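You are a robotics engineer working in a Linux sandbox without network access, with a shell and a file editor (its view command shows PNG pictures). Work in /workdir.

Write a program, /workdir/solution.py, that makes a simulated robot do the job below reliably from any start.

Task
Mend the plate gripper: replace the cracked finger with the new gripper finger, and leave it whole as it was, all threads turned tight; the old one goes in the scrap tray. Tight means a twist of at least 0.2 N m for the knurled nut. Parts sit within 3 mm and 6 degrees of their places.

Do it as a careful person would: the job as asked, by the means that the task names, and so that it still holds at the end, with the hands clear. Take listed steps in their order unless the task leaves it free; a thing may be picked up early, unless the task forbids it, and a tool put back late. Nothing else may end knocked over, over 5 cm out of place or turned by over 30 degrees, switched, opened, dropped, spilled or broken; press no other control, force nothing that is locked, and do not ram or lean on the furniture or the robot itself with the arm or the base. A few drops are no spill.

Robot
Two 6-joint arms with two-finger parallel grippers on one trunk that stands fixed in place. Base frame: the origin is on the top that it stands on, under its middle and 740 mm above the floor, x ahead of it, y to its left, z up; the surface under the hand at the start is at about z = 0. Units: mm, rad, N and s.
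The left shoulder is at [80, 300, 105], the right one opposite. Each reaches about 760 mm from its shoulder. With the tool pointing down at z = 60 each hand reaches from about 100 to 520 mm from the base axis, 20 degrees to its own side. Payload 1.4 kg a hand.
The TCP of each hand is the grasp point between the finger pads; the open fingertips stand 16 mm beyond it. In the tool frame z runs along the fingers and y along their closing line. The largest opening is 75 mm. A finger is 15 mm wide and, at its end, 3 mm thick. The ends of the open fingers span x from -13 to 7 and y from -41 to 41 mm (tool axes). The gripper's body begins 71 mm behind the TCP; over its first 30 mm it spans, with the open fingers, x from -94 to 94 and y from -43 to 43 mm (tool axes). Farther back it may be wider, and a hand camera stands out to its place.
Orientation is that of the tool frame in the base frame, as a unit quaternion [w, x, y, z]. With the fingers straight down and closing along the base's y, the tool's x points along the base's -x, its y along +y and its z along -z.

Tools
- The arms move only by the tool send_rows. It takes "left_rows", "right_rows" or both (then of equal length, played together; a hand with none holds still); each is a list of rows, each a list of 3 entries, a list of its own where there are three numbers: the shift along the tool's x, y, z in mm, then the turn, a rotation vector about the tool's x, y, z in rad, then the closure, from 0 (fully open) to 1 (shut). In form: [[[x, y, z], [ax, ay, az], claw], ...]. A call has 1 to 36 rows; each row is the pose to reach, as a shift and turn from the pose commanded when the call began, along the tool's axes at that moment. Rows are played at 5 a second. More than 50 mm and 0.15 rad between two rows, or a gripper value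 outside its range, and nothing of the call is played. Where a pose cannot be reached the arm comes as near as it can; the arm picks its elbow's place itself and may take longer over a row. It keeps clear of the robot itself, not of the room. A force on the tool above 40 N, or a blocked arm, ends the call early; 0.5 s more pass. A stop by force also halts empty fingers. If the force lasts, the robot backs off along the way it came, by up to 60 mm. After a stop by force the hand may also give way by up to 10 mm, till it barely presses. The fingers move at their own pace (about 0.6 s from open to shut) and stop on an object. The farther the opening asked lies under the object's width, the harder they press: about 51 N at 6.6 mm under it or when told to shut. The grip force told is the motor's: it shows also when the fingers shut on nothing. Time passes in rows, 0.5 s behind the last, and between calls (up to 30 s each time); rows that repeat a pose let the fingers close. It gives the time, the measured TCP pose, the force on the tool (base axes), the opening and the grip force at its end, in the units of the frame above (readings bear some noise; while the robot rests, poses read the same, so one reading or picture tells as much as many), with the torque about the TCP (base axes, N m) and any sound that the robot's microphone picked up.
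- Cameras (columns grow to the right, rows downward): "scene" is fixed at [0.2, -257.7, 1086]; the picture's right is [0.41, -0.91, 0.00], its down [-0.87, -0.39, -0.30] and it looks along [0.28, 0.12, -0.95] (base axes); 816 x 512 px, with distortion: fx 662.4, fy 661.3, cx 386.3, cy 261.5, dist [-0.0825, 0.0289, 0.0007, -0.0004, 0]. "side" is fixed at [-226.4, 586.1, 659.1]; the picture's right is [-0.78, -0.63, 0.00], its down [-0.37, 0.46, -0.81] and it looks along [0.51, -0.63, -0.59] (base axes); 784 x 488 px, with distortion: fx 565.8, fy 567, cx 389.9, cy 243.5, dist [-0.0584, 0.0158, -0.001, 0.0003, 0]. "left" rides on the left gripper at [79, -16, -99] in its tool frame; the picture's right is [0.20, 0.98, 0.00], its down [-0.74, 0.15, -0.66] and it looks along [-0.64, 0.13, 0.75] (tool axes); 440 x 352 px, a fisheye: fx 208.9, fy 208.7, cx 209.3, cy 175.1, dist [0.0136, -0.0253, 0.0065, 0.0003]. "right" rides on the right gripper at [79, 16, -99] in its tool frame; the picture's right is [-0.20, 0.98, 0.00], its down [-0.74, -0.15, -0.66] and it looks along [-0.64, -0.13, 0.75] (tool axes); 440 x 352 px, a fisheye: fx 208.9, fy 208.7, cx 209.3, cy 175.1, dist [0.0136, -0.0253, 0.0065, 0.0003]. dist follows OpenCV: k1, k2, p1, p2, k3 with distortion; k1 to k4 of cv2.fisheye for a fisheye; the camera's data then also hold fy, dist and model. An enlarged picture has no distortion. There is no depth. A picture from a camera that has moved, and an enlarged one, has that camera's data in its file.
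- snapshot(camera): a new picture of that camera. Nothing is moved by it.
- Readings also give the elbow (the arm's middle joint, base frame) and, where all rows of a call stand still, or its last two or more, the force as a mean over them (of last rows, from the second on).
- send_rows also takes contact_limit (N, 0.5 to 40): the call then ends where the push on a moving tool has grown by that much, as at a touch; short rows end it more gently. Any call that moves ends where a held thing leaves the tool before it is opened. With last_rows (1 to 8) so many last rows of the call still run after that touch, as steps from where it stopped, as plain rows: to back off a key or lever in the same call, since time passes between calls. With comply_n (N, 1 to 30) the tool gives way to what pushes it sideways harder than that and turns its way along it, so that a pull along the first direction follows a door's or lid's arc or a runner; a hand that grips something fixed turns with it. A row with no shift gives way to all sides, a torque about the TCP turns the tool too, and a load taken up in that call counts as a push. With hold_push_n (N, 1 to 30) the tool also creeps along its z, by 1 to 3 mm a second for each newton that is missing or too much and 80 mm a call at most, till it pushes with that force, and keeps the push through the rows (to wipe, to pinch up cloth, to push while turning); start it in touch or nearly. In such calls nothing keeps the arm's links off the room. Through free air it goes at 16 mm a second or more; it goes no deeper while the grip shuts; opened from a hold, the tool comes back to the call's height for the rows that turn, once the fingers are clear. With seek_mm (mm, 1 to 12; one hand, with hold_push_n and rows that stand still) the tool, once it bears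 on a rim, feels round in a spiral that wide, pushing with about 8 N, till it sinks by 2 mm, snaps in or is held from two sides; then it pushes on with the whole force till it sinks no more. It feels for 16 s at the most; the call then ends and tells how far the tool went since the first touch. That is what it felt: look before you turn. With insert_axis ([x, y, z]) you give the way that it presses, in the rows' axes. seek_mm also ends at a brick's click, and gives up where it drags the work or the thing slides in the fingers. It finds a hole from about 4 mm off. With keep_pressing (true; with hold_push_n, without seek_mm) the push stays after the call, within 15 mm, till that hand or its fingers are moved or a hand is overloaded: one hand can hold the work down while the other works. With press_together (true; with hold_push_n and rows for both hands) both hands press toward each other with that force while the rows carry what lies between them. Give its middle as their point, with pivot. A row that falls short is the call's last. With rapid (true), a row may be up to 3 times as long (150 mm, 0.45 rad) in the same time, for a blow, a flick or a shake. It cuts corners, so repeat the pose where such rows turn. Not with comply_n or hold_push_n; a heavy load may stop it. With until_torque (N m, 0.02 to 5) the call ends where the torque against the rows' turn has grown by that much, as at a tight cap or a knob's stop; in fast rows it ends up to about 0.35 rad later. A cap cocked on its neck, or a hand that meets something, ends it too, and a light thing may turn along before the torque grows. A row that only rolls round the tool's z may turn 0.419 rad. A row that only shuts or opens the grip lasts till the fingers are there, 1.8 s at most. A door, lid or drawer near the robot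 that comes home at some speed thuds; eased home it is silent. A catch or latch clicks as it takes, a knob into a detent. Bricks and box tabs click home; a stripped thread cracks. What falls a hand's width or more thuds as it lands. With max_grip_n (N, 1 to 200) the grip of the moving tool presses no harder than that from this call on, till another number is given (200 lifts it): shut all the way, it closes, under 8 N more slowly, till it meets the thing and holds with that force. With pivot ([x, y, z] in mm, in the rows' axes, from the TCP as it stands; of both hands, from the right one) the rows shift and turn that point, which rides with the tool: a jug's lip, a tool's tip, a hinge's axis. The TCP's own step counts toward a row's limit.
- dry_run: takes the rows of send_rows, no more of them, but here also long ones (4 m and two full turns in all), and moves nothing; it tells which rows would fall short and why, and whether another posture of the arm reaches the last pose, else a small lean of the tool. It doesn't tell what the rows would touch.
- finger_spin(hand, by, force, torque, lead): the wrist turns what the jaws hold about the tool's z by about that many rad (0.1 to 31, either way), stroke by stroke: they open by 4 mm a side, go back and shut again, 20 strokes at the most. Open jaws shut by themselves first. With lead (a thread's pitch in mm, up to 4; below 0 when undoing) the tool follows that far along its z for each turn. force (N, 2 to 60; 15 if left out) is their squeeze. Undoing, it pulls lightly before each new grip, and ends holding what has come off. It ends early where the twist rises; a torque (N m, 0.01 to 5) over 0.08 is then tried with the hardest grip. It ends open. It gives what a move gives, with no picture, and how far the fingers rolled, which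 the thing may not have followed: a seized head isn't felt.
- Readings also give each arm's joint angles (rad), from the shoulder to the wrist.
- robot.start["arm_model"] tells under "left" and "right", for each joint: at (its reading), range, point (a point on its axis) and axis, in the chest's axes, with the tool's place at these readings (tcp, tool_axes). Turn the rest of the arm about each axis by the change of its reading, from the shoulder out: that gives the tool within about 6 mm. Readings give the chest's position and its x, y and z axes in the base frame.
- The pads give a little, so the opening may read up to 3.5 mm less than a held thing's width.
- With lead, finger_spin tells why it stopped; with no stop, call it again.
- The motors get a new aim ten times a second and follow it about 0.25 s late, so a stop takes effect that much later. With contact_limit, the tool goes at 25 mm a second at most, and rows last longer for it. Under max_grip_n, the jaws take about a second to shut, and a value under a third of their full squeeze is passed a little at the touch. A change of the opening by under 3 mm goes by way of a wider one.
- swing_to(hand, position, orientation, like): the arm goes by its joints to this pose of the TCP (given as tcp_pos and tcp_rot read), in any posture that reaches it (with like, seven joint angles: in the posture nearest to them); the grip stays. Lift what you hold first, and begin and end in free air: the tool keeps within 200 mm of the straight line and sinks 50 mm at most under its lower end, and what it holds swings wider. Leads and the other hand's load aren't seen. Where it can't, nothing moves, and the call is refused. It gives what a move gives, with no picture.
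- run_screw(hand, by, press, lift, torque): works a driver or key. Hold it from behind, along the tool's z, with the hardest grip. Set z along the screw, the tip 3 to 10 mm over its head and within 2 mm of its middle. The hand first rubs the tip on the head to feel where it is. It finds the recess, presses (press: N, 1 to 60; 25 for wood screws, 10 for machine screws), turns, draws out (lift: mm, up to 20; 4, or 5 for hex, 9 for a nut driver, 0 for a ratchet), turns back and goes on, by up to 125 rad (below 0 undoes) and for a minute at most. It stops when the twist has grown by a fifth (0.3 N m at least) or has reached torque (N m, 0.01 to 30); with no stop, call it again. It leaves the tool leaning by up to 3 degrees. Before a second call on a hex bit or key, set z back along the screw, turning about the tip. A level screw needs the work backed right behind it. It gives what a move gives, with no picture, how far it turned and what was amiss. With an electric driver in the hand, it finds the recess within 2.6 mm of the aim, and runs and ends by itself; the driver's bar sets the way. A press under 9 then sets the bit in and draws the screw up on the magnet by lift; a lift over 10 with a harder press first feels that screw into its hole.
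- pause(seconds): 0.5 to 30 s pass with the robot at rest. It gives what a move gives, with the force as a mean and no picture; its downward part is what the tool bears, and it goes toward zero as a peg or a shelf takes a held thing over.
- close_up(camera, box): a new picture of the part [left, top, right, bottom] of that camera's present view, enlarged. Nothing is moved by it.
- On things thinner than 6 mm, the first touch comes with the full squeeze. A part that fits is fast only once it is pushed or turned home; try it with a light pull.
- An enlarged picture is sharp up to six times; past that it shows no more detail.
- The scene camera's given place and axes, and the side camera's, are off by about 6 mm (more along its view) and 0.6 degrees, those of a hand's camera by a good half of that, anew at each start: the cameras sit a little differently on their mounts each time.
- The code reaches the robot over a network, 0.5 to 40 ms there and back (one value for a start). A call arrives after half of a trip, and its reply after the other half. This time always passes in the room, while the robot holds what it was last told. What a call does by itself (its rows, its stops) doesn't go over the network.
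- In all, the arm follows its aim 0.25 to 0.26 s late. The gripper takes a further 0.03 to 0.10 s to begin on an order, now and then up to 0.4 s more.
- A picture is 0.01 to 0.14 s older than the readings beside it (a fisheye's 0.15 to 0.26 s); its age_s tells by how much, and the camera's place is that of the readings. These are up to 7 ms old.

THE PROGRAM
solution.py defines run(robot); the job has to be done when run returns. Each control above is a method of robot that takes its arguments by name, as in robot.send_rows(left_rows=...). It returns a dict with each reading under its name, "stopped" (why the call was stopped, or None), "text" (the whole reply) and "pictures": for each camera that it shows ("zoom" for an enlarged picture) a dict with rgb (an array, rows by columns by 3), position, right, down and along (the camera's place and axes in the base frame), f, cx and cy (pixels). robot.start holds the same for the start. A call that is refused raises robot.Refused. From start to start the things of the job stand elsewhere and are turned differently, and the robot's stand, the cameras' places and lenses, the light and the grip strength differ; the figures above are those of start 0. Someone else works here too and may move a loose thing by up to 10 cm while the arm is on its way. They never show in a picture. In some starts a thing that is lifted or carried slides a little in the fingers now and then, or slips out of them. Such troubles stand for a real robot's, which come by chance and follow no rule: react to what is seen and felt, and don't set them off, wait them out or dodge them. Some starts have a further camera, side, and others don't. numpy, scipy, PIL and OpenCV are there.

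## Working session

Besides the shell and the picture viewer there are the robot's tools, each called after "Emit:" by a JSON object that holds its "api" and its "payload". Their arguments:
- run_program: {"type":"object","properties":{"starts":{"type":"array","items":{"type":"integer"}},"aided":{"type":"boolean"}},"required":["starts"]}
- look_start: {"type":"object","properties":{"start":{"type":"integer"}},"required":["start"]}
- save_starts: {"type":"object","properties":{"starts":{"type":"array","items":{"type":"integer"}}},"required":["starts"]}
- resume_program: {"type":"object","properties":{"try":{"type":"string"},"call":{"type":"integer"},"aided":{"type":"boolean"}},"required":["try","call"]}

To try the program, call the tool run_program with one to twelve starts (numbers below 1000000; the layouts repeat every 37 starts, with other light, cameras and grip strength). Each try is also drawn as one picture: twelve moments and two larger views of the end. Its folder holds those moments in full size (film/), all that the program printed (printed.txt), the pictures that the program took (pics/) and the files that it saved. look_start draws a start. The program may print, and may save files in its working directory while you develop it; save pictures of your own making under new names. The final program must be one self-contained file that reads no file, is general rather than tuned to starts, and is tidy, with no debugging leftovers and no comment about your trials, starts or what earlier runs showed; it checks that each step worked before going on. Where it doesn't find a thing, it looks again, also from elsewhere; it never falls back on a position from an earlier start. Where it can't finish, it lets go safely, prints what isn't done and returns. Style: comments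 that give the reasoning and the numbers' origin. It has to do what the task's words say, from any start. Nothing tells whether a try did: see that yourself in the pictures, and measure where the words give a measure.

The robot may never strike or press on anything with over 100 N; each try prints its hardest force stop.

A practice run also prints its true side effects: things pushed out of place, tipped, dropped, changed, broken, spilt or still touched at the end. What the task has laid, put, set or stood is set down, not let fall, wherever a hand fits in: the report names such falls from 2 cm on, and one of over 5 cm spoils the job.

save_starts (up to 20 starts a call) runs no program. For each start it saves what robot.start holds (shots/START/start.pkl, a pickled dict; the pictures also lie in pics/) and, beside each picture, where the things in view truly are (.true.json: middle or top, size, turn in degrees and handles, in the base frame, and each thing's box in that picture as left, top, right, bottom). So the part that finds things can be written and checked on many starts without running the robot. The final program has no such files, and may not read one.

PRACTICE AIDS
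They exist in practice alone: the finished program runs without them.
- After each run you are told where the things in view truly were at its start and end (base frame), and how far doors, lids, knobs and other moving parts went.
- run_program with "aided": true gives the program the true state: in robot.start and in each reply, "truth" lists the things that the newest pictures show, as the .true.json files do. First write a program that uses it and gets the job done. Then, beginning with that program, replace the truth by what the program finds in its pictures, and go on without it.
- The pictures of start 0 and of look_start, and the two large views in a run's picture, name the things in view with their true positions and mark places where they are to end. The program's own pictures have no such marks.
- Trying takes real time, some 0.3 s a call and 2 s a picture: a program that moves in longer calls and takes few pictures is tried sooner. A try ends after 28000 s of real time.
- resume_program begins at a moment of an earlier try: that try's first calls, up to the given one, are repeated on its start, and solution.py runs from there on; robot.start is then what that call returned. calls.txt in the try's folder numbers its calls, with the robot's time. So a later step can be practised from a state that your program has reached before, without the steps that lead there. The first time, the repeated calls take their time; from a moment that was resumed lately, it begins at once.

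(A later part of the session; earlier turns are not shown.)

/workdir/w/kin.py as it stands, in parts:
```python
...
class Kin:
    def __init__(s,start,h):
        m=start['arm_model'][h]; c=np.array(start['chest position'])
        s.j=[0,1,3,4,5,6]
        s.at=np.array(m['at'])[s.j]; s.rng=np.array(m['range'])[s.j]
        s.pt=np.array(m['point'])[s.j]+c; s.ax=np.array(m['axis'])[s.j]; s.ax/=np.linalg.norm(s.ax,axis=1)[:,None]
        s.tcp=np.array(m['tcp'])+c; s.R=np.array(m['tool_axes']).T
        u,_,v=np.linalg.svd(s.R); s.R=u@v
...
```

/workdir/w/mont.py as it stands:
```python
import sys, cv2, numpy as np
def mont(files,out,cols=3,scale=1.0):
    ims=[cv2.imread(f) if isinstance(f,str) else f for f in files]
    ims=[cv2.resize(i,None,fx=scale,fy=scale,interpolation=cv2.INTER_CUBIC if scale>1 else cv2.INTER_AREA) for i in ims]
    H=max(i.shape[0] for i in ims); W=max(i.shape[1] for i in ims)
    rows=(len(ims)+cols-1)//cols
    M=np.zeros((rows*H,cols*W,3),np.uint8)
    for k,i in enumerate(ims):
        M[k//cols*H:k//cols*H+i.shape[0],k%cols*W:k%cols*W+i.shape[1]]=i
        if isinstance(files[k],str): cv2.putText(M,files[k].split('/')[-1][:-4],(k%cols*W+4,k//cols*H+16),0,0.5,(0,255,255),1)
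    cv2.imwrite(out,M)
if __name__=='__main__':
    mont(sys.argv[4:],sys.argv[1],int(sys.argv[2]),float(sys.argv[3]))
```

View /workdir/w/o.png

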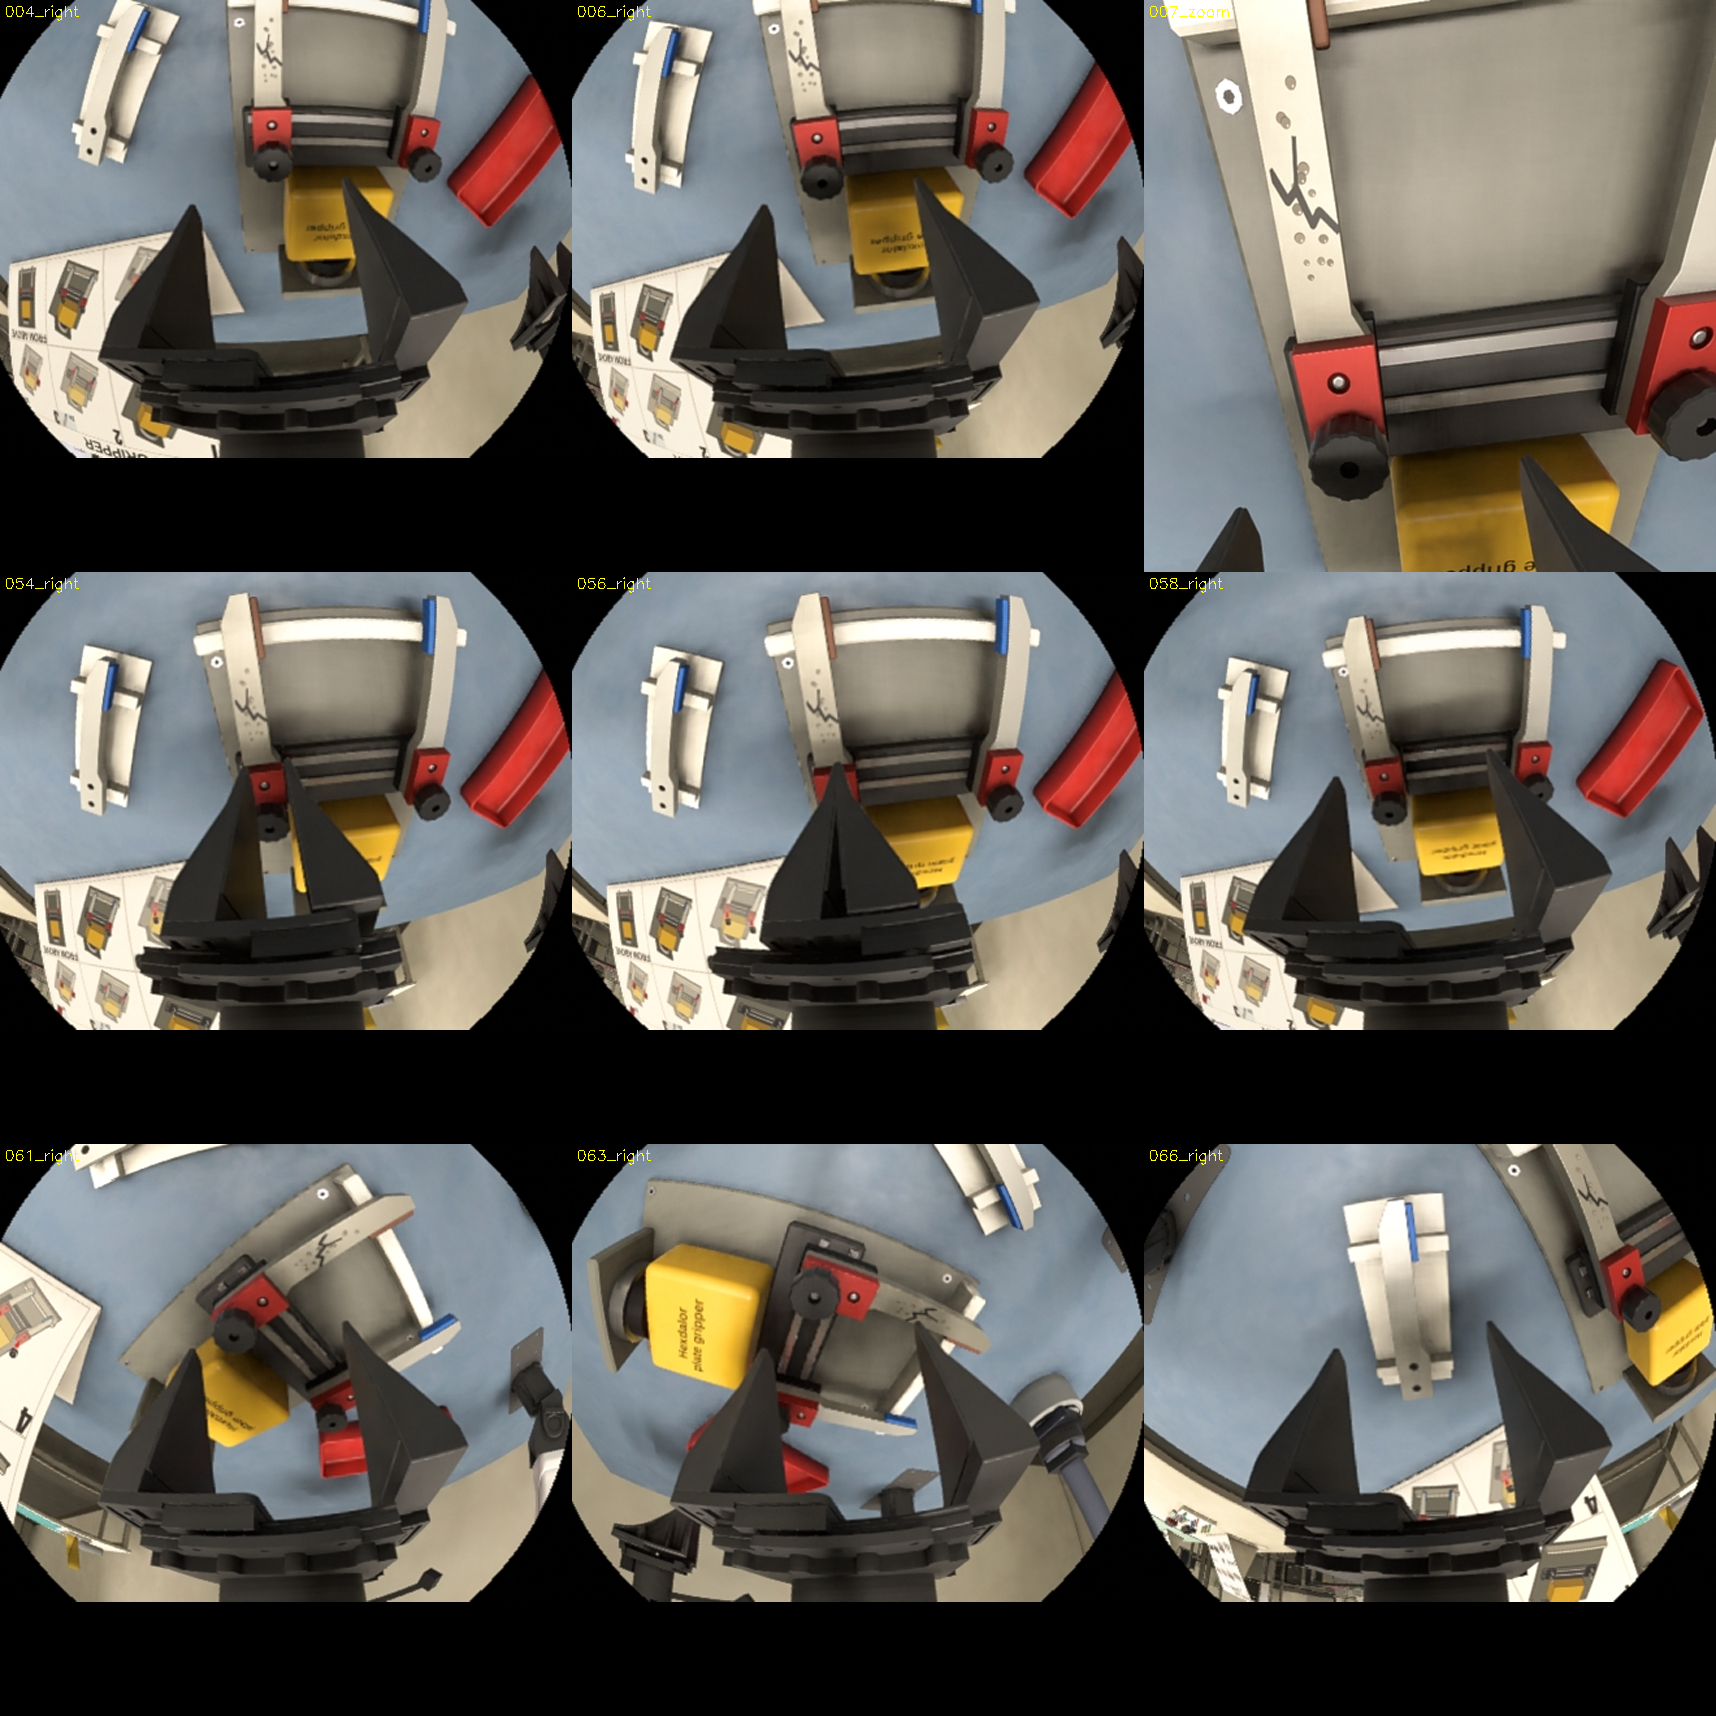

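```bash
cd /workdir
cat > w/cam.py <<'E'
import numpy as np, cv2, json
from scipy.spatial.transform import Rotation as Rot
class View:
    def __init__(s,p):
        s.rgb=p['rgb']; s.f=p['f']; s.fy=p.get('fy',p['f']); s.c=np.array([p['cx'],p['cy']])
        s.model=p.get('model'); s.dist=np.array(p.get('dist',[]),float)
        R=np.array([p['right'],p['down'],p['along']],float).T
        u,_,v=np.linalg.svd(R); s.T=np.eye(4); s.T[:3,:3]=u@v; s.T[:3,3]=p['position']
    def pix(s,P):
        P=np.asarray(P,float)
        if s.model=='fisheye':
            r=np.hypot(P[...,0],P[...,1])+1e-9; t=np.arctan2(r,P[...,2]); k=s.dist; t2=t*t
            xy=P[...,:2]*(t*(1+t2*(k[0]+t2*(k[1]+t2*(k[2]+t2*k[3]))))/r)[...,None]
        else:
            xy=P[...,:2]/np.maximum(P[...,2:],1e-3)
            if s.model=='radial':
                k1,k2,p1,p2,k3=s.dist; x,y=xy[...,0],xy[...,1]; r2=x*x+y*y; g=1+r2*(k1+r2*(k2+r2*k3))
                xy=np.stack([x*g+2*p1*x*y+p2*(r2+2*x*x),y*g+p1*(r2+2*y*y)+2*p2*x*y],-1)
        return xy*[s.f,s.fy]+s.c
    def proj(s,P,T=None):
        T=s.T if T is None else T
        return s.pix((np.asarray(P,float)-T[:3,3])@T[:3,:3])
    def ray(s,uv):
        uv=np.asarray(uv,float).reshape(-1,1,2); K=np.array([[s.f,0,s.c[0]],[0,s.fy,s.c[1]],[0,0,1]])
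        if s.model=='fisheye': xy=cv2.fisheye.undistortPoints(uv,K,s.dist)
        else: xy=cv2.undistortPoints(uv,K,s.dist if s.model else None)
        return np.c_[xy.reshape(-1,2),np.ones(len(uv))]
    def at_z(s,uv,z,T=None):
        T=s.T if T is None else T
        d=s.ray(uv)@T[:3,:3].T
        return T[:3,3]+d*((z-T[2,3])/d[:,2])[:,None]
def load(f):
    p=json.load(open(f+'.json')); p['rgb']=cv2.imread(f+'.png')[...,::-1].copy(); return View(p)
def rectify(v,x0,x1,y0,y1,z,s=4,T=None,grid=10):
    X,Y=np.meshgrid(np.arange(x0,x1,1/s),np.arange(y1,y0,-1/s))
    uv=v.proj(np.stack([X,Y,X*0+z],-1),T).astype(np.float32)
    im=cv2.remap(v.rgb,uv[...,0],uv[...,1],cv2.INTER_CUBIC)[...,::-1].copy()
    if grid:
        o=im.copy()
        for x in range(int(np.ceil(x0/grid))*grid,int(x1),grid):
            cv2.line(o,(int((x-x0)*s),0),(int((x-x0)*s),im.shape[0]),(0,255,0),1); cv2.putText(im,str(x),(int((x-x0)*s),12),0,0.4,(0,0,0),1)
        for y in range(int(np.ceil(y0/grid))*grid,int(y1),grid):
            cv2.line(o,(0,int((y1-y)*s)),(im.shape[1],int((y1-y)*s)),(0,255,0),1); cv2.putText(im,str(y),(0,int((y1-y)*s)),0,0.4,(0,0,0),1)
        im=cv2.addWeighted(im,0.75,o,0.25,0)
    return im
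E
cat > w/t1.py <<'E'
import sys; sys.path.insert(0,'w')
from cam import *
from scipy.optimize import least_squares
a=load('runs/003_start0/pics/001_zoom'); c=load('runs/003_start0/pics/002_zoom'); sp=load('runs/003_start0/pics/003_zoom'); s=load('runs/003_start0/pics/004_zoom'); s2=load('runs/003_start0/pics/005_zoom')
print(a.at_z([[267,184],[412,248]],74), a.at_z([[256,217],[399.5,282]],57))
print(s.at_z([[166,195],[334,80]],74), s.at_z([[205,245],[368,127]],57))
print(c.at_z([[473,99]],74),c.at_z([[448.5,168],[403,187],[466,214],[520,102]],57))
print('spare',sp.at_z([[569.5,147.5],[511,185.5],[580,98],[622,158],[468,168],[454,197],[193,364],[208,387],[262,381]],28))
E
python3 w/t1.py
```

```text
[[312.96465856  51.39579483  74.        ]
 [311.68493462 -63.72098802  74.        ]] [[292.02344246  52.26365812  57.        ]
 [289.96280705 -63.26632877  57.        ]]
[[312.86416888  62.99287027  74.        ]
 [311.52828219 -52.77423618  74.        ]] [[290.20139517  63.21649304  57.        ]
 [289.43306052 -51.35122399  57.        ]]
[[312.18340986 -63.509623    74.        ]] [[290.32459738 -63.36106766  57.        ]
 [277.28146386 -51.71943668  57.        ]
 [277.39194964 -76.2866508   57.        ]
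 [323.30699455 -76.01456019  57.        ]]
spare [[ 305.29365056 -226.90851578   28.        ]
 [ 286.65374198 -215.17252758   28.        ]
 [ 321.34612975 -223.70324747   28.        ]
 [ 308.88062985 -243.00508316   28.        ]
 [ 286.31758203 -200.87797422   28.        ]
 [ 276.04700844 -200.60214611   28.        ]
 [ 195.33544014 -149.12589074   28.        ]
 [ 190.76582499 -156.22294269   28.        ]
 [ 199.19327406 -170.37643877   28.        ]]
```

```bash
cd /workdir; cat > w/t1.py <<'E'
import sys; sys.path.insert(0,'w')
from cam import *
from mont import mont
a=load('runs/003_start0/pics/001_zoom'); c=load('runs/003_start0/pics/002_zoom'); sp=load('runs/003_start0/pics/003_zoom'); s=load('runs/003_start0/pics/004_zoom'); s2=load('runs/003_start0/pics/005_zoom')
# rough: put both cameras into the unit frame by hand-picked points
def fit(v,uv,P):
    from scipy.optimize import least_squares
    def mk(x):
        T=v.T.copy(); T[:3,3]-=[318,-58,0]; T[:3,:3]=Rot.from_rotvec(x[:3]).as_matrix()@T[:3,:3]; T[:3,3]+=x[3:]; return T
    r=least_squares(lambda x: np.r_[((v.proj(P,mk(x))-uv)/0.5).ravel(),x[:3]/0.008,x[3:]/6],np.zeros(6)); print(r.x.round(3), (r.fun[:8]*.5).round(1)); return mk(r.x)
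P=np.array([[0,116,74],[0,0,74],[-22,116,57],[-22,0,57]])
Ta=fit(a,np.array([[267,184],[412,248],[256,217],[399.5,282]]),P)
Ts=fit(s,np.array([[166,195],[334,80],[205,245],[368,127]]),P)
np.save('w/Ta.npy',Ta); np.save('w/Ts.npy',Ts)
cv2.imwrite('w/o.png',np.vstack([rectify(c,-150,40,-40,40,47,8,Ta),rectify(a,-150,166.6,-50,160,47,4.8,Ta)[:,:1520]]))
E
python3 w/t1.py
```

```text
[-1.000e-03 -5.000e-03  1.300e-02  2.005e+00  1.132e+00  4.885e+00] [-0.1 -0.6  0.  -0.2 -0.   0.8  0.1  0. ]
[-6.000e-03  3.000e-03  4.000e-03  4.665e+00 -3.332e+00 -1.219e+00] [ 0.5  0.3 -0.6  0.6 -0.6 -0.3  0.7 -0.6]
```

View /workdir/w/o.png

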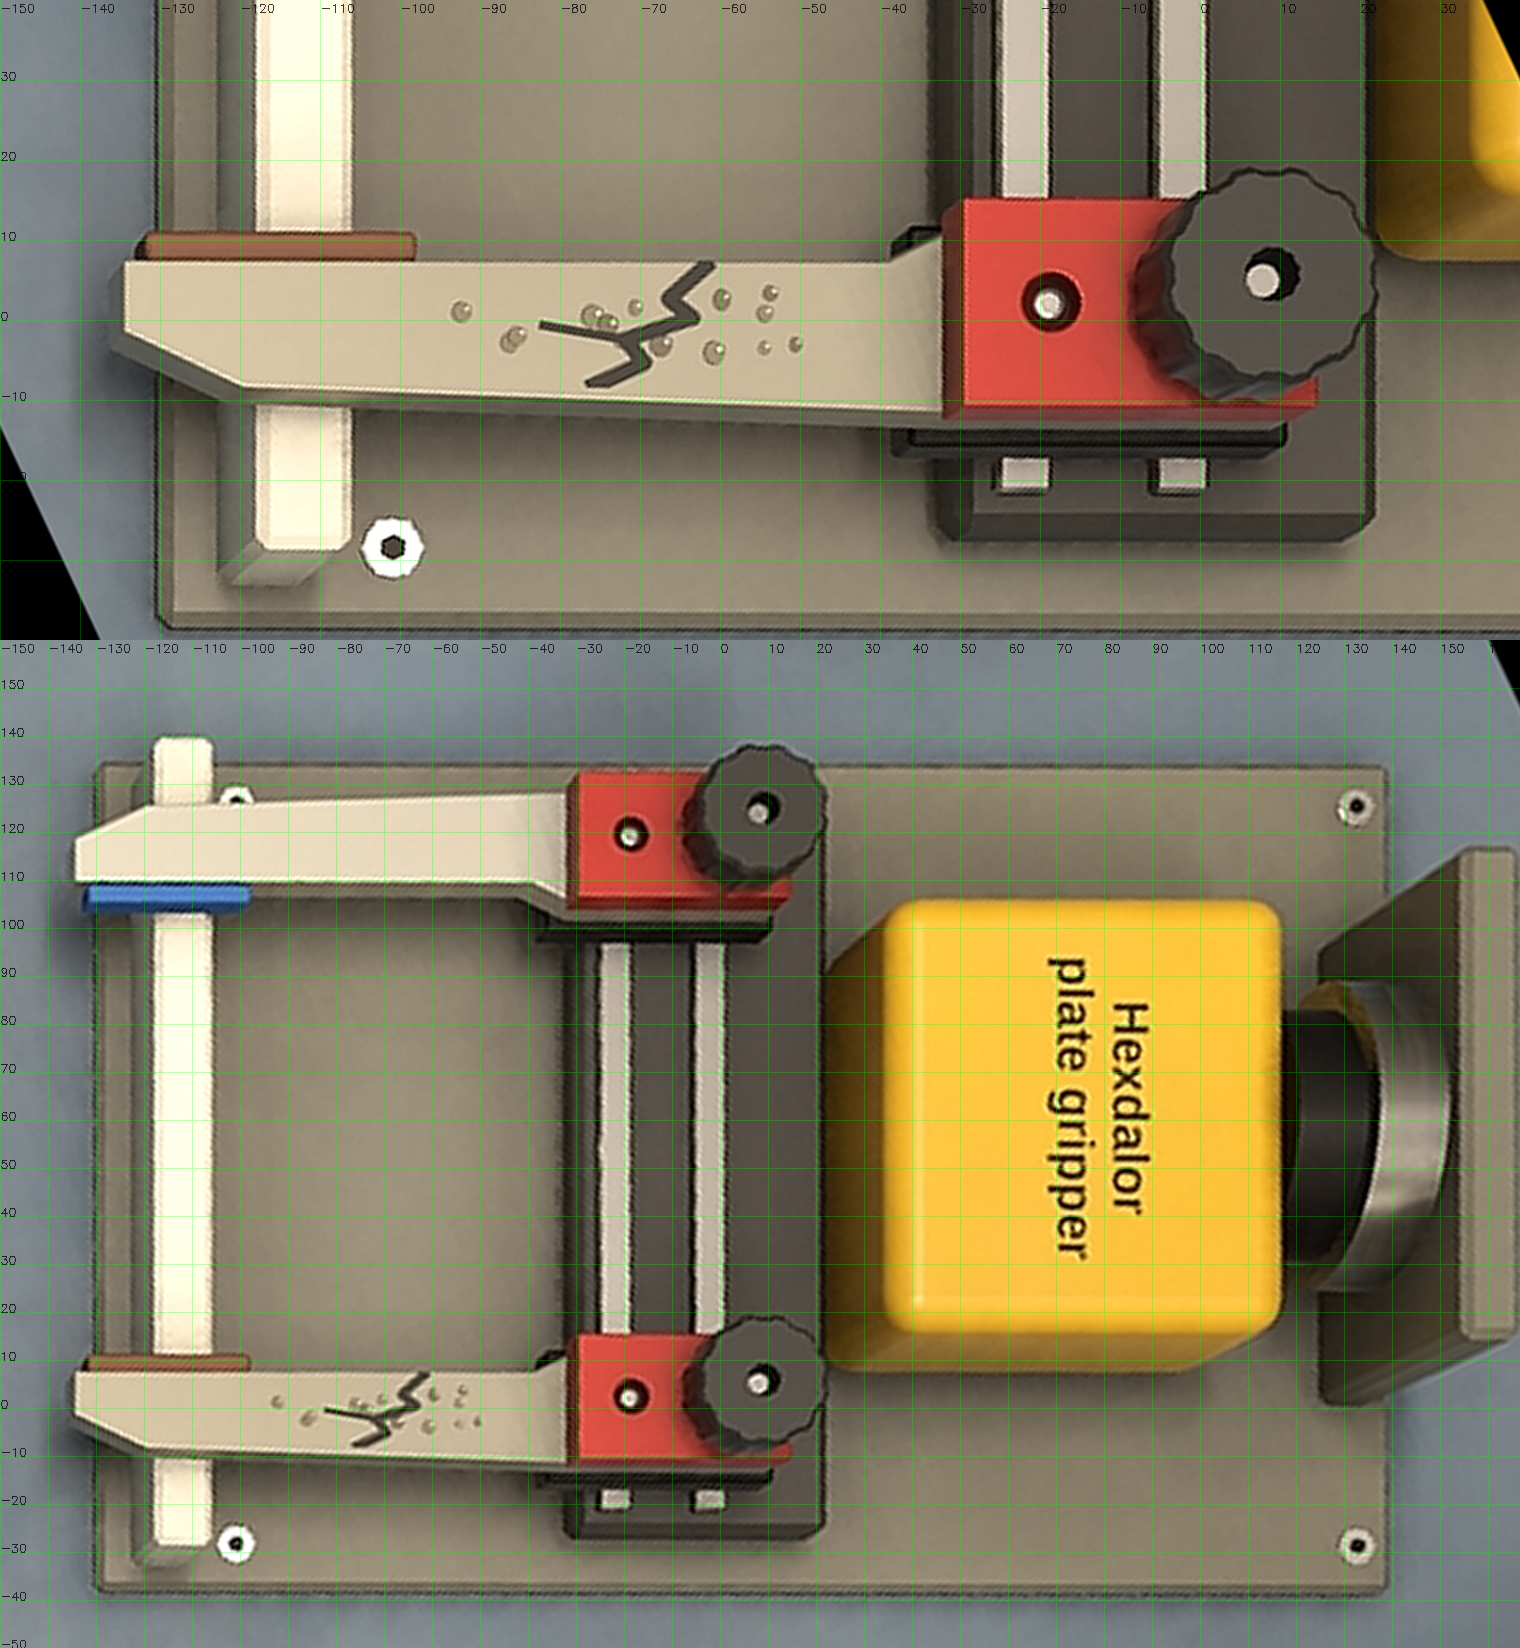

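```bash
cd /workdir; cat > w/trk.py <<'E'
import numpy as np, cv2
from scipy.spatial import ConvexHull
from scipy.spatial.transform import Rotation as Rot
from cam import View, load

def pose(p=(0,0,0),R=None):
    T=np.eye(4); T[:3,3]=p
    if R is not None: T[:3,:3]=R
    return T
def turn(v): return Rot.from_rotvec(v).as_matrix()
def flat(x,y,z,yaw): return pose((x,y,z),turn([0,0,yaw]))
def apply(T,P): return np.asarray(P,float)@T[:3,:3].T+T[:3,3]
inv=np.linalg.inv
def nudge(x): return pose(x[:3],turn(x[3:]))
def twist(T): return np.r_[T[:3,3],Rot.from_matrix(T[:3,:3]).as_rotvec()]

def prism(outline,z0,z1): return np.array([[x,y,z] for z in (z0,z1) for x,y in outline],float)
def box(x0,x1,y0,y1,z0,z1): return prism([(x0,y0),(x1,y0),(x1,y1),(x0,y1)],z0,z1)
def lathe(x,y,*rings,n=16):
    a=np.arange(n)*2*np.pi/n
    return np.array([[x+r*np.cos(t),y+r*np.sin(t),z] for r,z in rings for t in a])
def rounded(x0,x1,y0,y1,z0,z1,r):
    out=[]
    for e in (0,np.pi/6,np.pi/3,np.pi/2):
        for k,(x,y) in enumerate([(x1-r,y1-r),(x0+r,y1-r),(x0+r,y0+r),(x1-r,y0+r)]):
            for a in ([0] if e>1.5 else k*np.pi/2+np.arange(3)*np.pi/4):
                out.append([x+r*np.cos(e)*np.cos(a),y+r*np.cos(e)*np.sin(a),z1-r+r*np.sin(e)])
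                if e==0: out.append(out[-1][:2]+[z0])
    return np.array(out)

class Shape:
    def __init__(s,solids,step=3.0):
        s.solids=solids; s.planes=[]; idx=[]; off=0
        for k,(V,col) in enumerate(solids):
            h=ConvexHull(V); eq=h.equations
            s.planes.append(eq[np.unique(eq.round(4)+0.0,axis=0,return_index=True)[1]])
            for a,nb in enumerate(h.neighbors):
                for j,b in enumerate(nb):
                    if b>a and eq[a,:3]@eq[b,:3]<0.9999:
                        i0,i1=np.delete(h.simplices[a],j); L=np.linalg.norm(V[i0]-V[i1])
                        if L>0.3:
                            n=max(1,int(round(L/step)))
                            idx+=[(off+i0,off+i1,(m+.5)/n,k) for m in range(n)]
            off+=len(V)
        s.idx=np.array(idx); s.P,s.D=s.samples(solids)
        s.colours=np.array([c for _,c in solids],float)
        s.balls=[((V.max(0)+V.min(0))/2,np.linalg.norm(np.ptp(V,axis=0))/2) for V,_ in solids]
    def samples(s,solids):
        V=np.vstack([v for v,_ in solids]); A=V[s.idx[:,0].astype(int)]; B=V[s.idx[:,1].astype(int)]
        return A+(B-A)*s.idx[:,2:3],(B-A)/np.linalg.norm(B-A,axis=1)[:,None]

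TABLE=(120,142,165)
def cast(scene,rays,up):
    """scene: [(shape, pose in camera)], unit rays; -> depth, colour, index of the shape"""
    depth=np.full(len(rays),np.inf); col=np.tile(np.array(TABLE,float),(len(rays),1)); who=np.full(len(rays),-1)
    for w,(shape,T) in enumerate(scene):
        Ti=inv(T); o=Ti[:3,3]; d=rays@Ti[:3,:3].T; u=Ti[:3,:3]@up
        for pl,(c,r),(top,side) in zip(shape.planes,shape.balls,shape.colours):
            b=d@(c-o); i=np.flatnonzero(((c-o)@(c-o)-b*b<r*r)&(b-r<depth))
            if not len(i): continue
            den=d[i]@pl[:,:3].T; den[np.abs(den)<1e-9]=1e-9; t=-(pl[:,:3]@o+pl[:,3])/den
            ent=np.where(den<0,t,-np.inf); f=ent.argmax(1); t0=ent.max(1)
            hit=(t0<np.where(den>0,t,np.inf).min(1))&(t0>0)&(t0<depth[i]); i=i[hit]
            depth[i]=t0[hit]; who[i]=w; col[i]=np.where((pl[f[hit],:3]@u>0.6)[:,None],top,side)
    return depth,col,who

def tone(rgb): return np.log(np.asarray(rgb,np.float32)+40)
def unit(v): return v/np.linalg.norm(v,axis=-1,keepdims=True)

class Edges:
    """Visible edge points of scene[k] with the colour step expected across each."""
    def __init__(s,view,scene,k,up,contrast=0.25):
        shape,T=scene[k]; s.view=view
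        P=apply(T,shape.P); uv=view.pix(P); i=np.flatnonzero(inside(view,uv,3)&(P[:,2]>10))
        P=P[i]; dist=np.linalg.norm(P,axis=1); r=P/dist[:,None]
        across=np.cross(r,shape.D[i]@T[:3,:3].T); sine=np.linalg.norm(across,axis=1); across/=sine[:,None]+1e-9
        eps=0.05/dist[:,None]; n=len(P)
        d,c,w=cast(scene,unit(np.vstack([r-eps*across,r+eps*across])),up)
        d=d.reshape(2,n); step=tone(c[n:])-tone(c[:n]); size=np.linalg.norm(step,axis=1)
        ok=(np.abs(d.min(0)-dist)<1.0)&(size>contrast)&(sine>0.25)
        # the step has to be wide enough to be seen
        j=np.flatnonzero(ok); far=1.5/view.f; m=len(j)
        _,c2,_=cast(scene,unit(np.vstack([r[j]-far*across[j],r[j]+far*across[j]])),up)
        ok[j]=(np.abs(c2[:m]-c[:n][j]).sum(1)+np.abs(c2[m:]-c[n:][j]).sum(1))<60
        s.i=i[ok]; s.P=shape.P[s.i]; s.step=(step/(size[:,None]+1e-9))[ok]; s.size=size[ok]
        P=P[ok]; t=unit(view.pix(P+0.1*shape.D[s.i]@T[:3,:3].T)-view.pix(P)); nrm=np.c_[-t[:,1],t[:,0]]
        s.n=nrm*np.sign(((view.pix(P+0.1*across[ok])-view.pix(P))*nrm).sum(1))[:,None]
    def response(s,uv,blur,n=None):
        """strength of the expected step at pixels uv (N x M x 2)"""
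        gx,gy=gradients(s.view,blur); uv=uv.astype(np.float32); n=s.n if n is None else n
        g=[cv2.remap(a,uv[...,0],uv[...,1],cv2.INTER_LINEAR) for a in (gx,gy)]
        a,b=[np.einsum('nmc,nc->nm',x,s.step) for x in g]
        return a*n[:,:1]+b*n[:,1:]-0.5*np.abs(b*n[:,:1]-a*n[:,1:])
    def match(s,T,reach,blur=0.8):
        uv=s.view.pix(apply(T,s.P)); o=np.arange(-reach-1,reach+1.01,0.5)
        r=s.response(uv[:,None]+o[None,:,None]*s.n[:,None],blur)*blur*2.5
        mid=r[:,1:-1]; peak=(mid>=r[:,:-2])&(mid>r[:,2:])&(mid>0.06)
        worth=np.where(peak,np.minimum(mid/s.size[:,None],0.6)*np.exp(-0.5*(o[1:-1]/reach)**2),0)
        j=worth.argmax(1)+1; k=np.arange(len(j)); a,b,c=r[k,j-1],r[k,j],r[k,j+1]
        off=o[j]+0.5*np.clip(0.5*(a-c)/np.minimum(a-2*b+c,-1e-6),-1,1)
        return uv+off[:,None]*s.n, np.where(worth.max(1)>0,np.clip(b/0.25,0,1),0)

def inside(view,uv,m):
    h,w=view.rgb.shape[:2]
    ok=(uv[:,0]>m)&(uv[:,0]<w-1-m)&(uv[:,1]>m)&(uv[:,1]<h-1-m)
    if view.model=='fisheye': ok&=np.hypot(uv[:,0]-w/2,uv[:,1]-h/2)<w/2-4-m
    return ok
def gradients(view,blur):
    c=view.__dict__.setdefault('cache',{})
    if blur not in c:
        im=cv2.GaussianBlur(view.rgb.astype(np.float32),(0,0),blur)
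        t=np.log(cv2.GaussianBlur(view.rgb.astype(np.float32),(0,0),blur*2.5)+40)
        s=np.exp(-t)
        c[blur]=[cv2.Sobel(im,cv2.CV_32F,*d,ksize=3)/8*s for d in ((1,0),(0,1))]
    return c[blur]

def solve(E,T,T0,sig,reach,blur,iters=4):
    tgt,w=E.match(T,reach,blur); scale=max(0.35,reach/4)
    for _ in range(iters):
        res=lambda T:((E.view.pix(apply(T,E.P))-tgt)*E.n).sum(1)
        r=res(T); J=np.stack([(res(T@nudge(1e-4*e))-r)/1e-4 for e in np.eye(6)],1)
        W=w/(1+(r/scale)**2)**2/scale**2*0.3
        H=J.T@(J*W[:,None])+np.diag(sig**-2.)
        T=T@nudge(-np.linalg.solve(H,J.T@(W*r)+twist(inv(T0)@T)/sig**2))
    r=res(T); good=(w>0)&(np.abs(r)<1)
    return T,good,r,H

def overlay(view,Es,scale=2):
    im=cv2.resize(view.rgb[...,::-1],None,fx=scale,fy=scale,interpolation=cv2.INTER_CUBIC)
    for E,T,good in Es:
        for p,g in zip(view.pix(apply(T,E.P)),good):
            cv2.circle(im,tuple(np.round(((p+.5)*scale-.5)*16).astype(int)),14,(0,255,0) if g else (255,0,255),-1,cv2.LINE_AA,4)
    return im
E
cat > w/model.py <<'E'
from trk import *
STEEL=((205,198,182),(140,134,120)); PLATE=((140,135,120),(105,100,90)); RED=((205,62,52),(140,35,28)); BLACK=((30,29,27),(26,25,23))
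NUTC=((62,60,56),(38,36,34)); DARK=((68,65,60),(48,46,42)); RAIL=((170,165,155),(80,76,70)); WHITE=((245,240,225),(150,146,135))
YELLOW=((225,165,30),(200,145,25)); BLUE=((60,115,195),(35,80,160)); BROWN=((165,100,68),(115,65,42)); HOLE=((45,38,34),(45,38,34))
D=dict(span=116.,fx0=-134.5,fx1=12.,fw=11.7,fxa=-30.,fxb=-39.,fyi=7.3,fyt=-1.5,fxc=-119.5,fyc=-8.5,fxd=-30.,fz0=36.5,fz1=47.,fh=3.6,
  px0=-133.,px1=-98.,py=11.3,pz0=37.5,pz1=46.,cx0=-33.,cx1=11.,cw=13.,cz1=57.,ch=3.7,nr=13.3,nz0=59.,nz1=74.,nh=3.4,
  kx0=-35.,kx1=13.,kw=14.,kz0=27.,ra0=-19.,ra1=-13.,rb0=1.,rb1=7.,ry=-16.,rz=25.,bx0=-22.,bx1=29.,by=-20.,bz=21.,
  wx0=-116.,wx1=-104.,wy=-26.,wz=36.5,gx0=-122.,gx1=153.,gy=-30.,gz=6.,sx=-92.,sy=-21.5,sr=3.9,mx0=35.,mx1=112.,my=15.,mz=70.,mr=6.,
  ux0=143.,ux1=153.,uy=8.,uz=85.)
def mir(V,d): 
    V=V.copy(); V[:,1]=d['span']-V[:,1]; return V
def finger(d,pad=BLUE):
    return [(prism([(d['fx1'],-d['fw']),(d['fx1'],d['fw']),(d['fxa'],d['fw']),(d['fxb'],d['fyi']),(d['fxd'],-d['fw']+0.3)],d['fz0'],d['fz1']),STEEL),
      (prism([(d['fxd'],-d['fw']+0.3),(d['fxb'],d['fyi']),(d['fx0'],d['fyi']),(d['fx0'],d['fyt']),(d['fxc'],d['fyc'])],d['fz0'],d['fz1']),STEEL),
      (box(d['px0'],d['px1'],d['fyi'],d['py'],d['pz0'],d['pz1']),pad)]+[(lathe(x,0,(d['fh'],d['fz1']-.05),(d['fh'],d['fz1']+.02)),HOLE) for x in (0,-22)]
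def clamp(d):
    return [(box(d['cx0'],d['cx1'],-d['cw'],d['cw'],d['fz1'],d['cz1']),RED)]+[(lathe(x,0,(d['ch'],d['cz1']-.05),(d['ch'],d['cz1']+.02)),((70,18,15),)*2) for x in (0,-22)]
def nut(d):
    return [(lathe(0,0,(d['nr'],d['nz0']),(d['nr'],d['nz1']),n=24),NUTC),(lathe(0,0,(d['nh'],d['nz1']-.05),(d['nh'],d['nz1']+.02)),((18,17,16),)*2)]
def sym(d,x0,x1,y,z0,z1): return box(x0,x1,y,d['span']-y,z0,z1)
def frame(d):
    car=box(d['kx0'],d['kx1'],-d['kw'],d['kw'],d['kz0'],d['fz0']); sc=lathe(d['sx'],d['sy'],(d['sr'],d['gz']),(d['sr'],d['gz']+.2))
    return [(car,BLACK),(mir(car,d),BLACK),(sym(d,d['ra0'],d['ra1'],d['ry'],d['bz'],d['rz']),RAIL),(sym(d,d['rb0'],d['rb1'],d['ry'],d['bz'],d['rz']),RAIL),
      (sym(d,d['bx0'],d['bx1'],d['by'],d['gz'],d['bz']),DARK),(sym(d,d['wx0'],d['wx1'],d['wy'],d['gz'],d['wz']),WHITE),(sym(d,d['gx0'],d['gx1'],d['gy'],0,d['gz']),PLATE),
      (sc,WHITE),(mir(sc,d),WHITE),(rounded(d['mx0'],d['mx1'],d['my'],d['span']-d['my'],d['gz']+2,d['mz'],d['mr']),YELLOW),(sym(d,d['ux0'],d['ux1'],d['uy'],d['gz'],d['uz']),((140,135,120),(80,76,68)))]
def whole(d):
    side=finger(d)+clamp(d)+nut(d)
    return frame(d)+[(mir(V,d),c) for V,c in side]+finger(d,BROWN)+clamp(d)+nut(d)
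E
cat > w/t2.py <<'E'
import sys; sys.path.insert(0,'w')
from model import *
from mont import mont
import time
t=time.time(); S=Shape(whole(D)); print(len(S.P),time.time()-t)
ims=[]
for f,T in [('001',np.load('w/Ta.npy')),('004',np.load('w/Ts.npy'))]:
    v=load(f'runs/003_start0/pics/{f}_zoom'); Tc=inv(T)
    t=time.time();E=Edges(v,[(S,Tc)],0,Tc[:3,2],0.05); print(len(E.P),time.time()-t)
    ims.append(overlay(v,[(E,Tc,np.ones(len(E.P)))]))
cv2.imwrite('w/o.png',np.vstack([ims[0][:900,300:1400],ims[1][:,100:1200]]))
E
python3 w/t2.py
```

```text
4498 0.05046844482421875
1473 0.030506134033203125
1607 0.07509350776672363
```

View /workdir/w/o.png

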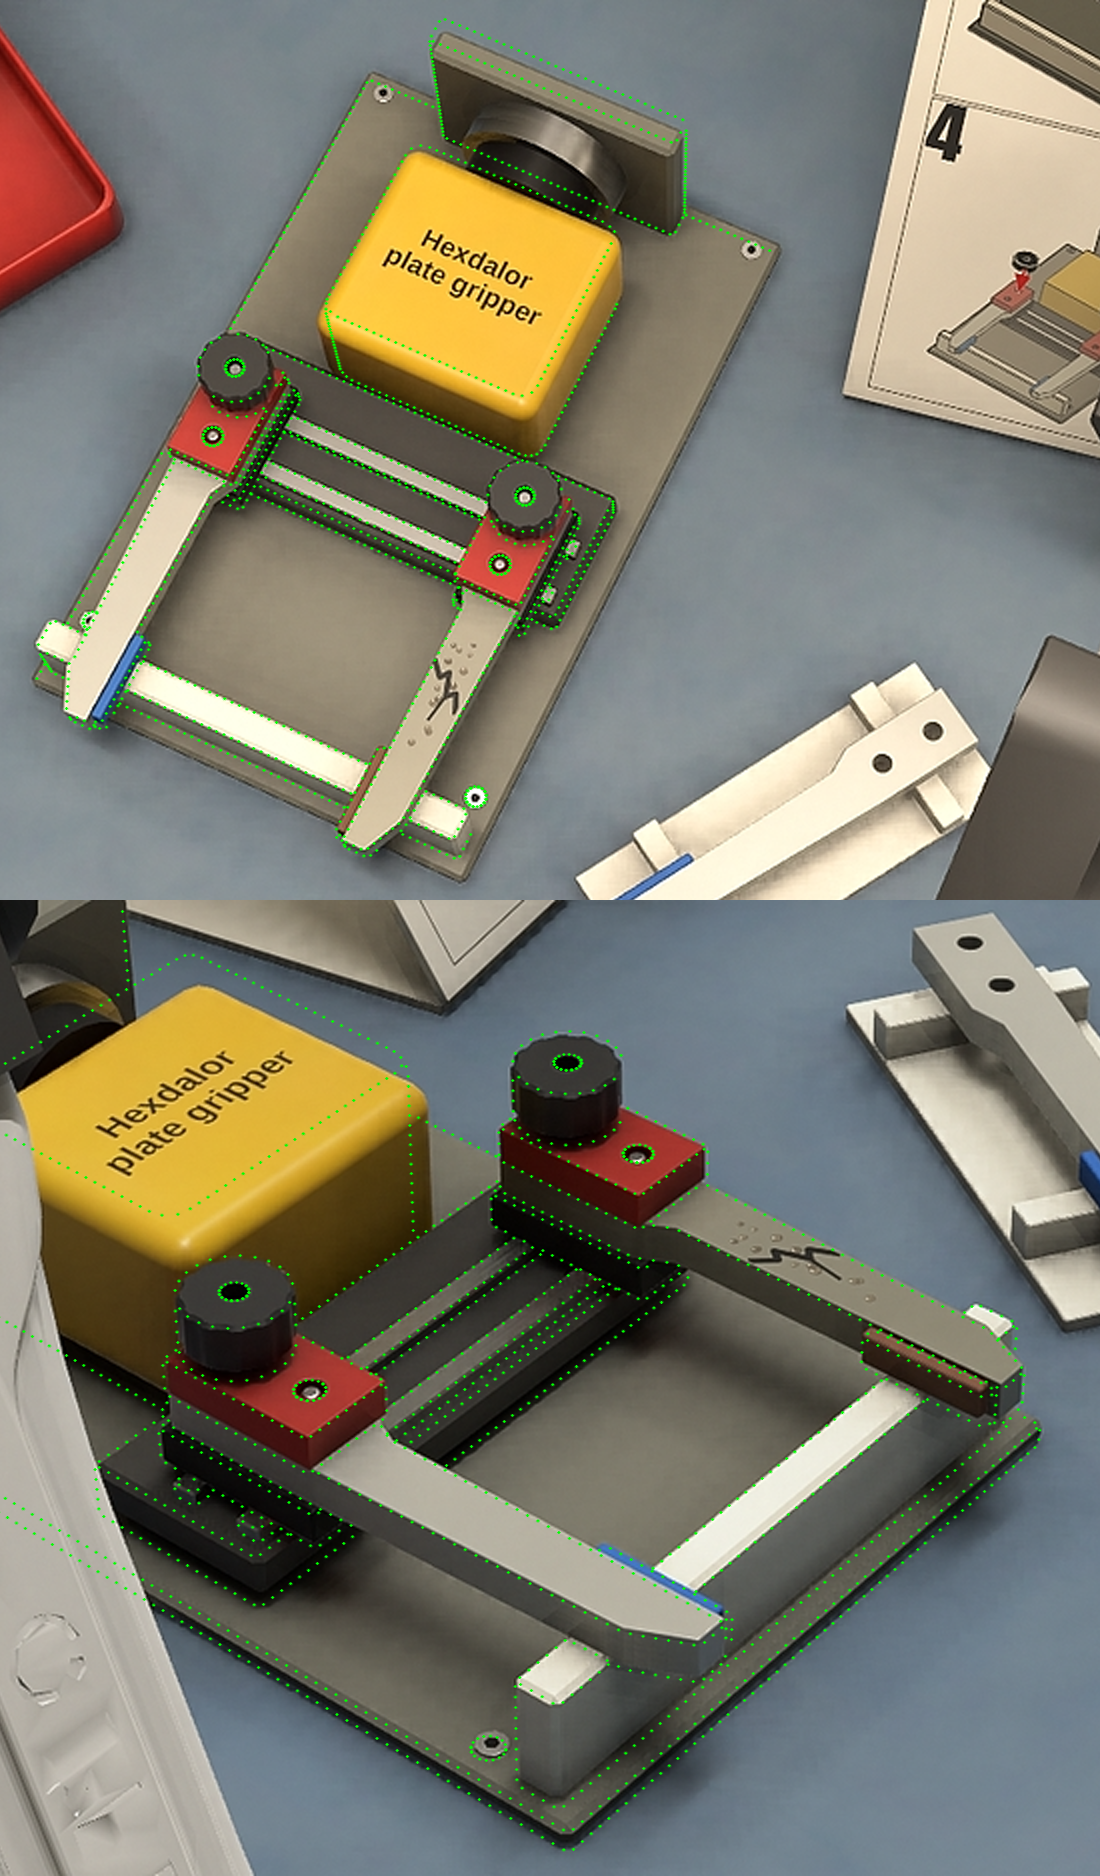

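```bash
cd /workdir; sed -i 's/mx0=35.,mx1=112.,my=15.,mz=70./mx0=35.,mx1=114.,my=13.,mz=62./; s/uz=85./uz=76./; s/ux0=143.,ux1=153./ux0=142.,ux1=152./; s/bz=21./bz=18./; s/rz=25./rz=23./;s/gz=6./gz=5./' w/model.py
cat >> w/trk.py <<'E'

def shift_search(E,T,reach,rolls=(0,),scales=(1,),blur=2.0):
    """Slide the outline over the picture; returns the pose that the best shift implies."""
    k=np.linspace(0,len(E.P)-1,min(len(E.P),350)).astype(int)
    sub=Edges.__new__(Edges); sub.view,sub.step,sub.n=E.view,E.step[k],E.n[k]
    o=np.arange(-reach,reach+1,2.0); S=np.stack(np.meshgrid(o,o),-1).reshape(-1,2)
    C=apply(T,E.P).mean(0); best=(-1e9,)
    for roll in rolls:
        for sc in scales:
            M=pose(C*sc,turn(unit(C)*roll))@pose(-C)@T
            uv=E.view.pix(apply(M,E.P[k]))
            sc_=np.clip(sub.response(uv[:,None]+S[None],blur)*blur*2.5,-0.15,0.4).mean(0)
            j=sc_.argmax()
            if sc_[j]>best[0]: best=(sc_[j],M,S[j])
    sc_,M,s=best
    u=E.view.pix(C); a,b=unit(E.view.ray([u,u+s]))
    return pose(R=turn(np.cross(a,b)))@M,sc_
E
cat > w/t3.py <<'E'
import sys; sys.path.insert(0,'w')
from model import *
from mont import mont
import time,pickle
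S=Shape(whole(D))
U=pose((318,-58,0))
views=[]
for f,T in [('001',np.load('w/Ta.npy')),('002',np.load('w/Ta.npy')),('004',np.load('w/Ts.npy')),('005',np.load('w/Ts.npy'))]:
    views.append([load(f'runs/003_start0/pics/{f}_zoom'),inv(T)])
sig=np.array([20,20,20,.1,.1,.1])
ims=[]
for f in ['004_right','006_right','007_zoom','054_right','056_right','058_right','061_right','063_right']:
    v=load('runs/005_start0/pics/'+f); T0=inv(v.T)@U; t=time.time()
    E=Edges(v,[(S,T0)],0,T0[:3,2]); T,sc=shift_search(E,T0,int(v.f*0.13),(-.06,0,.06),(.93,1,1.07))
    for reach,blur in [(8,2.),(5,1.4),(3,.8),(2,.8)]:
        E=Edges(v,[(S,T)],0,T[:3,2]); T,good,r,H=solve(E,T,T0,sig,reach,blur)
    err=U@inv(T)@inv(v.T)
    print(f,round(sc,3),good.mean().round(2),((U@inv(T))[:3,3]-v.T[:3,3]).round(1),np.degrees(twist(err)[3:]).round(1),time.time()-t)
    ims.append(overlay(v,[(E,T,good)],2)); views.append([v,T])
pickle.dump(views,open('w/views.pkl','wb'))
mont([ims[i] for i in (0,2,3,7)],'w/o.png',2)
E
python3 w/t3.py
```

```text
004_right 0.14 0.61 [ -3.1 -14.6  -7.1] [ 2.6 -3.   7.9] 0.4410741329193115
006_right 0.216 0.62 [-7.2  1.1 -6.2] [ 1.8 -2.5  4.5] 0.39096498489379883
007_zoom 0.194 0.38 [-0.3 -5.  -1.5] [ 4.1 -0.   4.6] 0.7663841247558594
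054_right 0.186 0.57 [-3.3 -1.2 -7.2] [ 2.5 -1.7  4.3] 0.35195231437683105
056_right 0.177 0.57 [-1.7 -2.  -7.8] [ 3.  -1.4  4.5] 0.35510802268981934
058_right 0.214 0.63 [-4.6 -1.2 -8.8] [ 3.  -2.5  4.4] 0.3641519546508789
061_right 0.188 0.56 [ 0.3  6.9 -8. ] [ 2.  -1.8  3.9] 0.36042213439941406
063_right 0.204 0.55 [-1.6 14.5 -4. ] [ 1.4 -1.3  3.7] 0.33048200607299805
```

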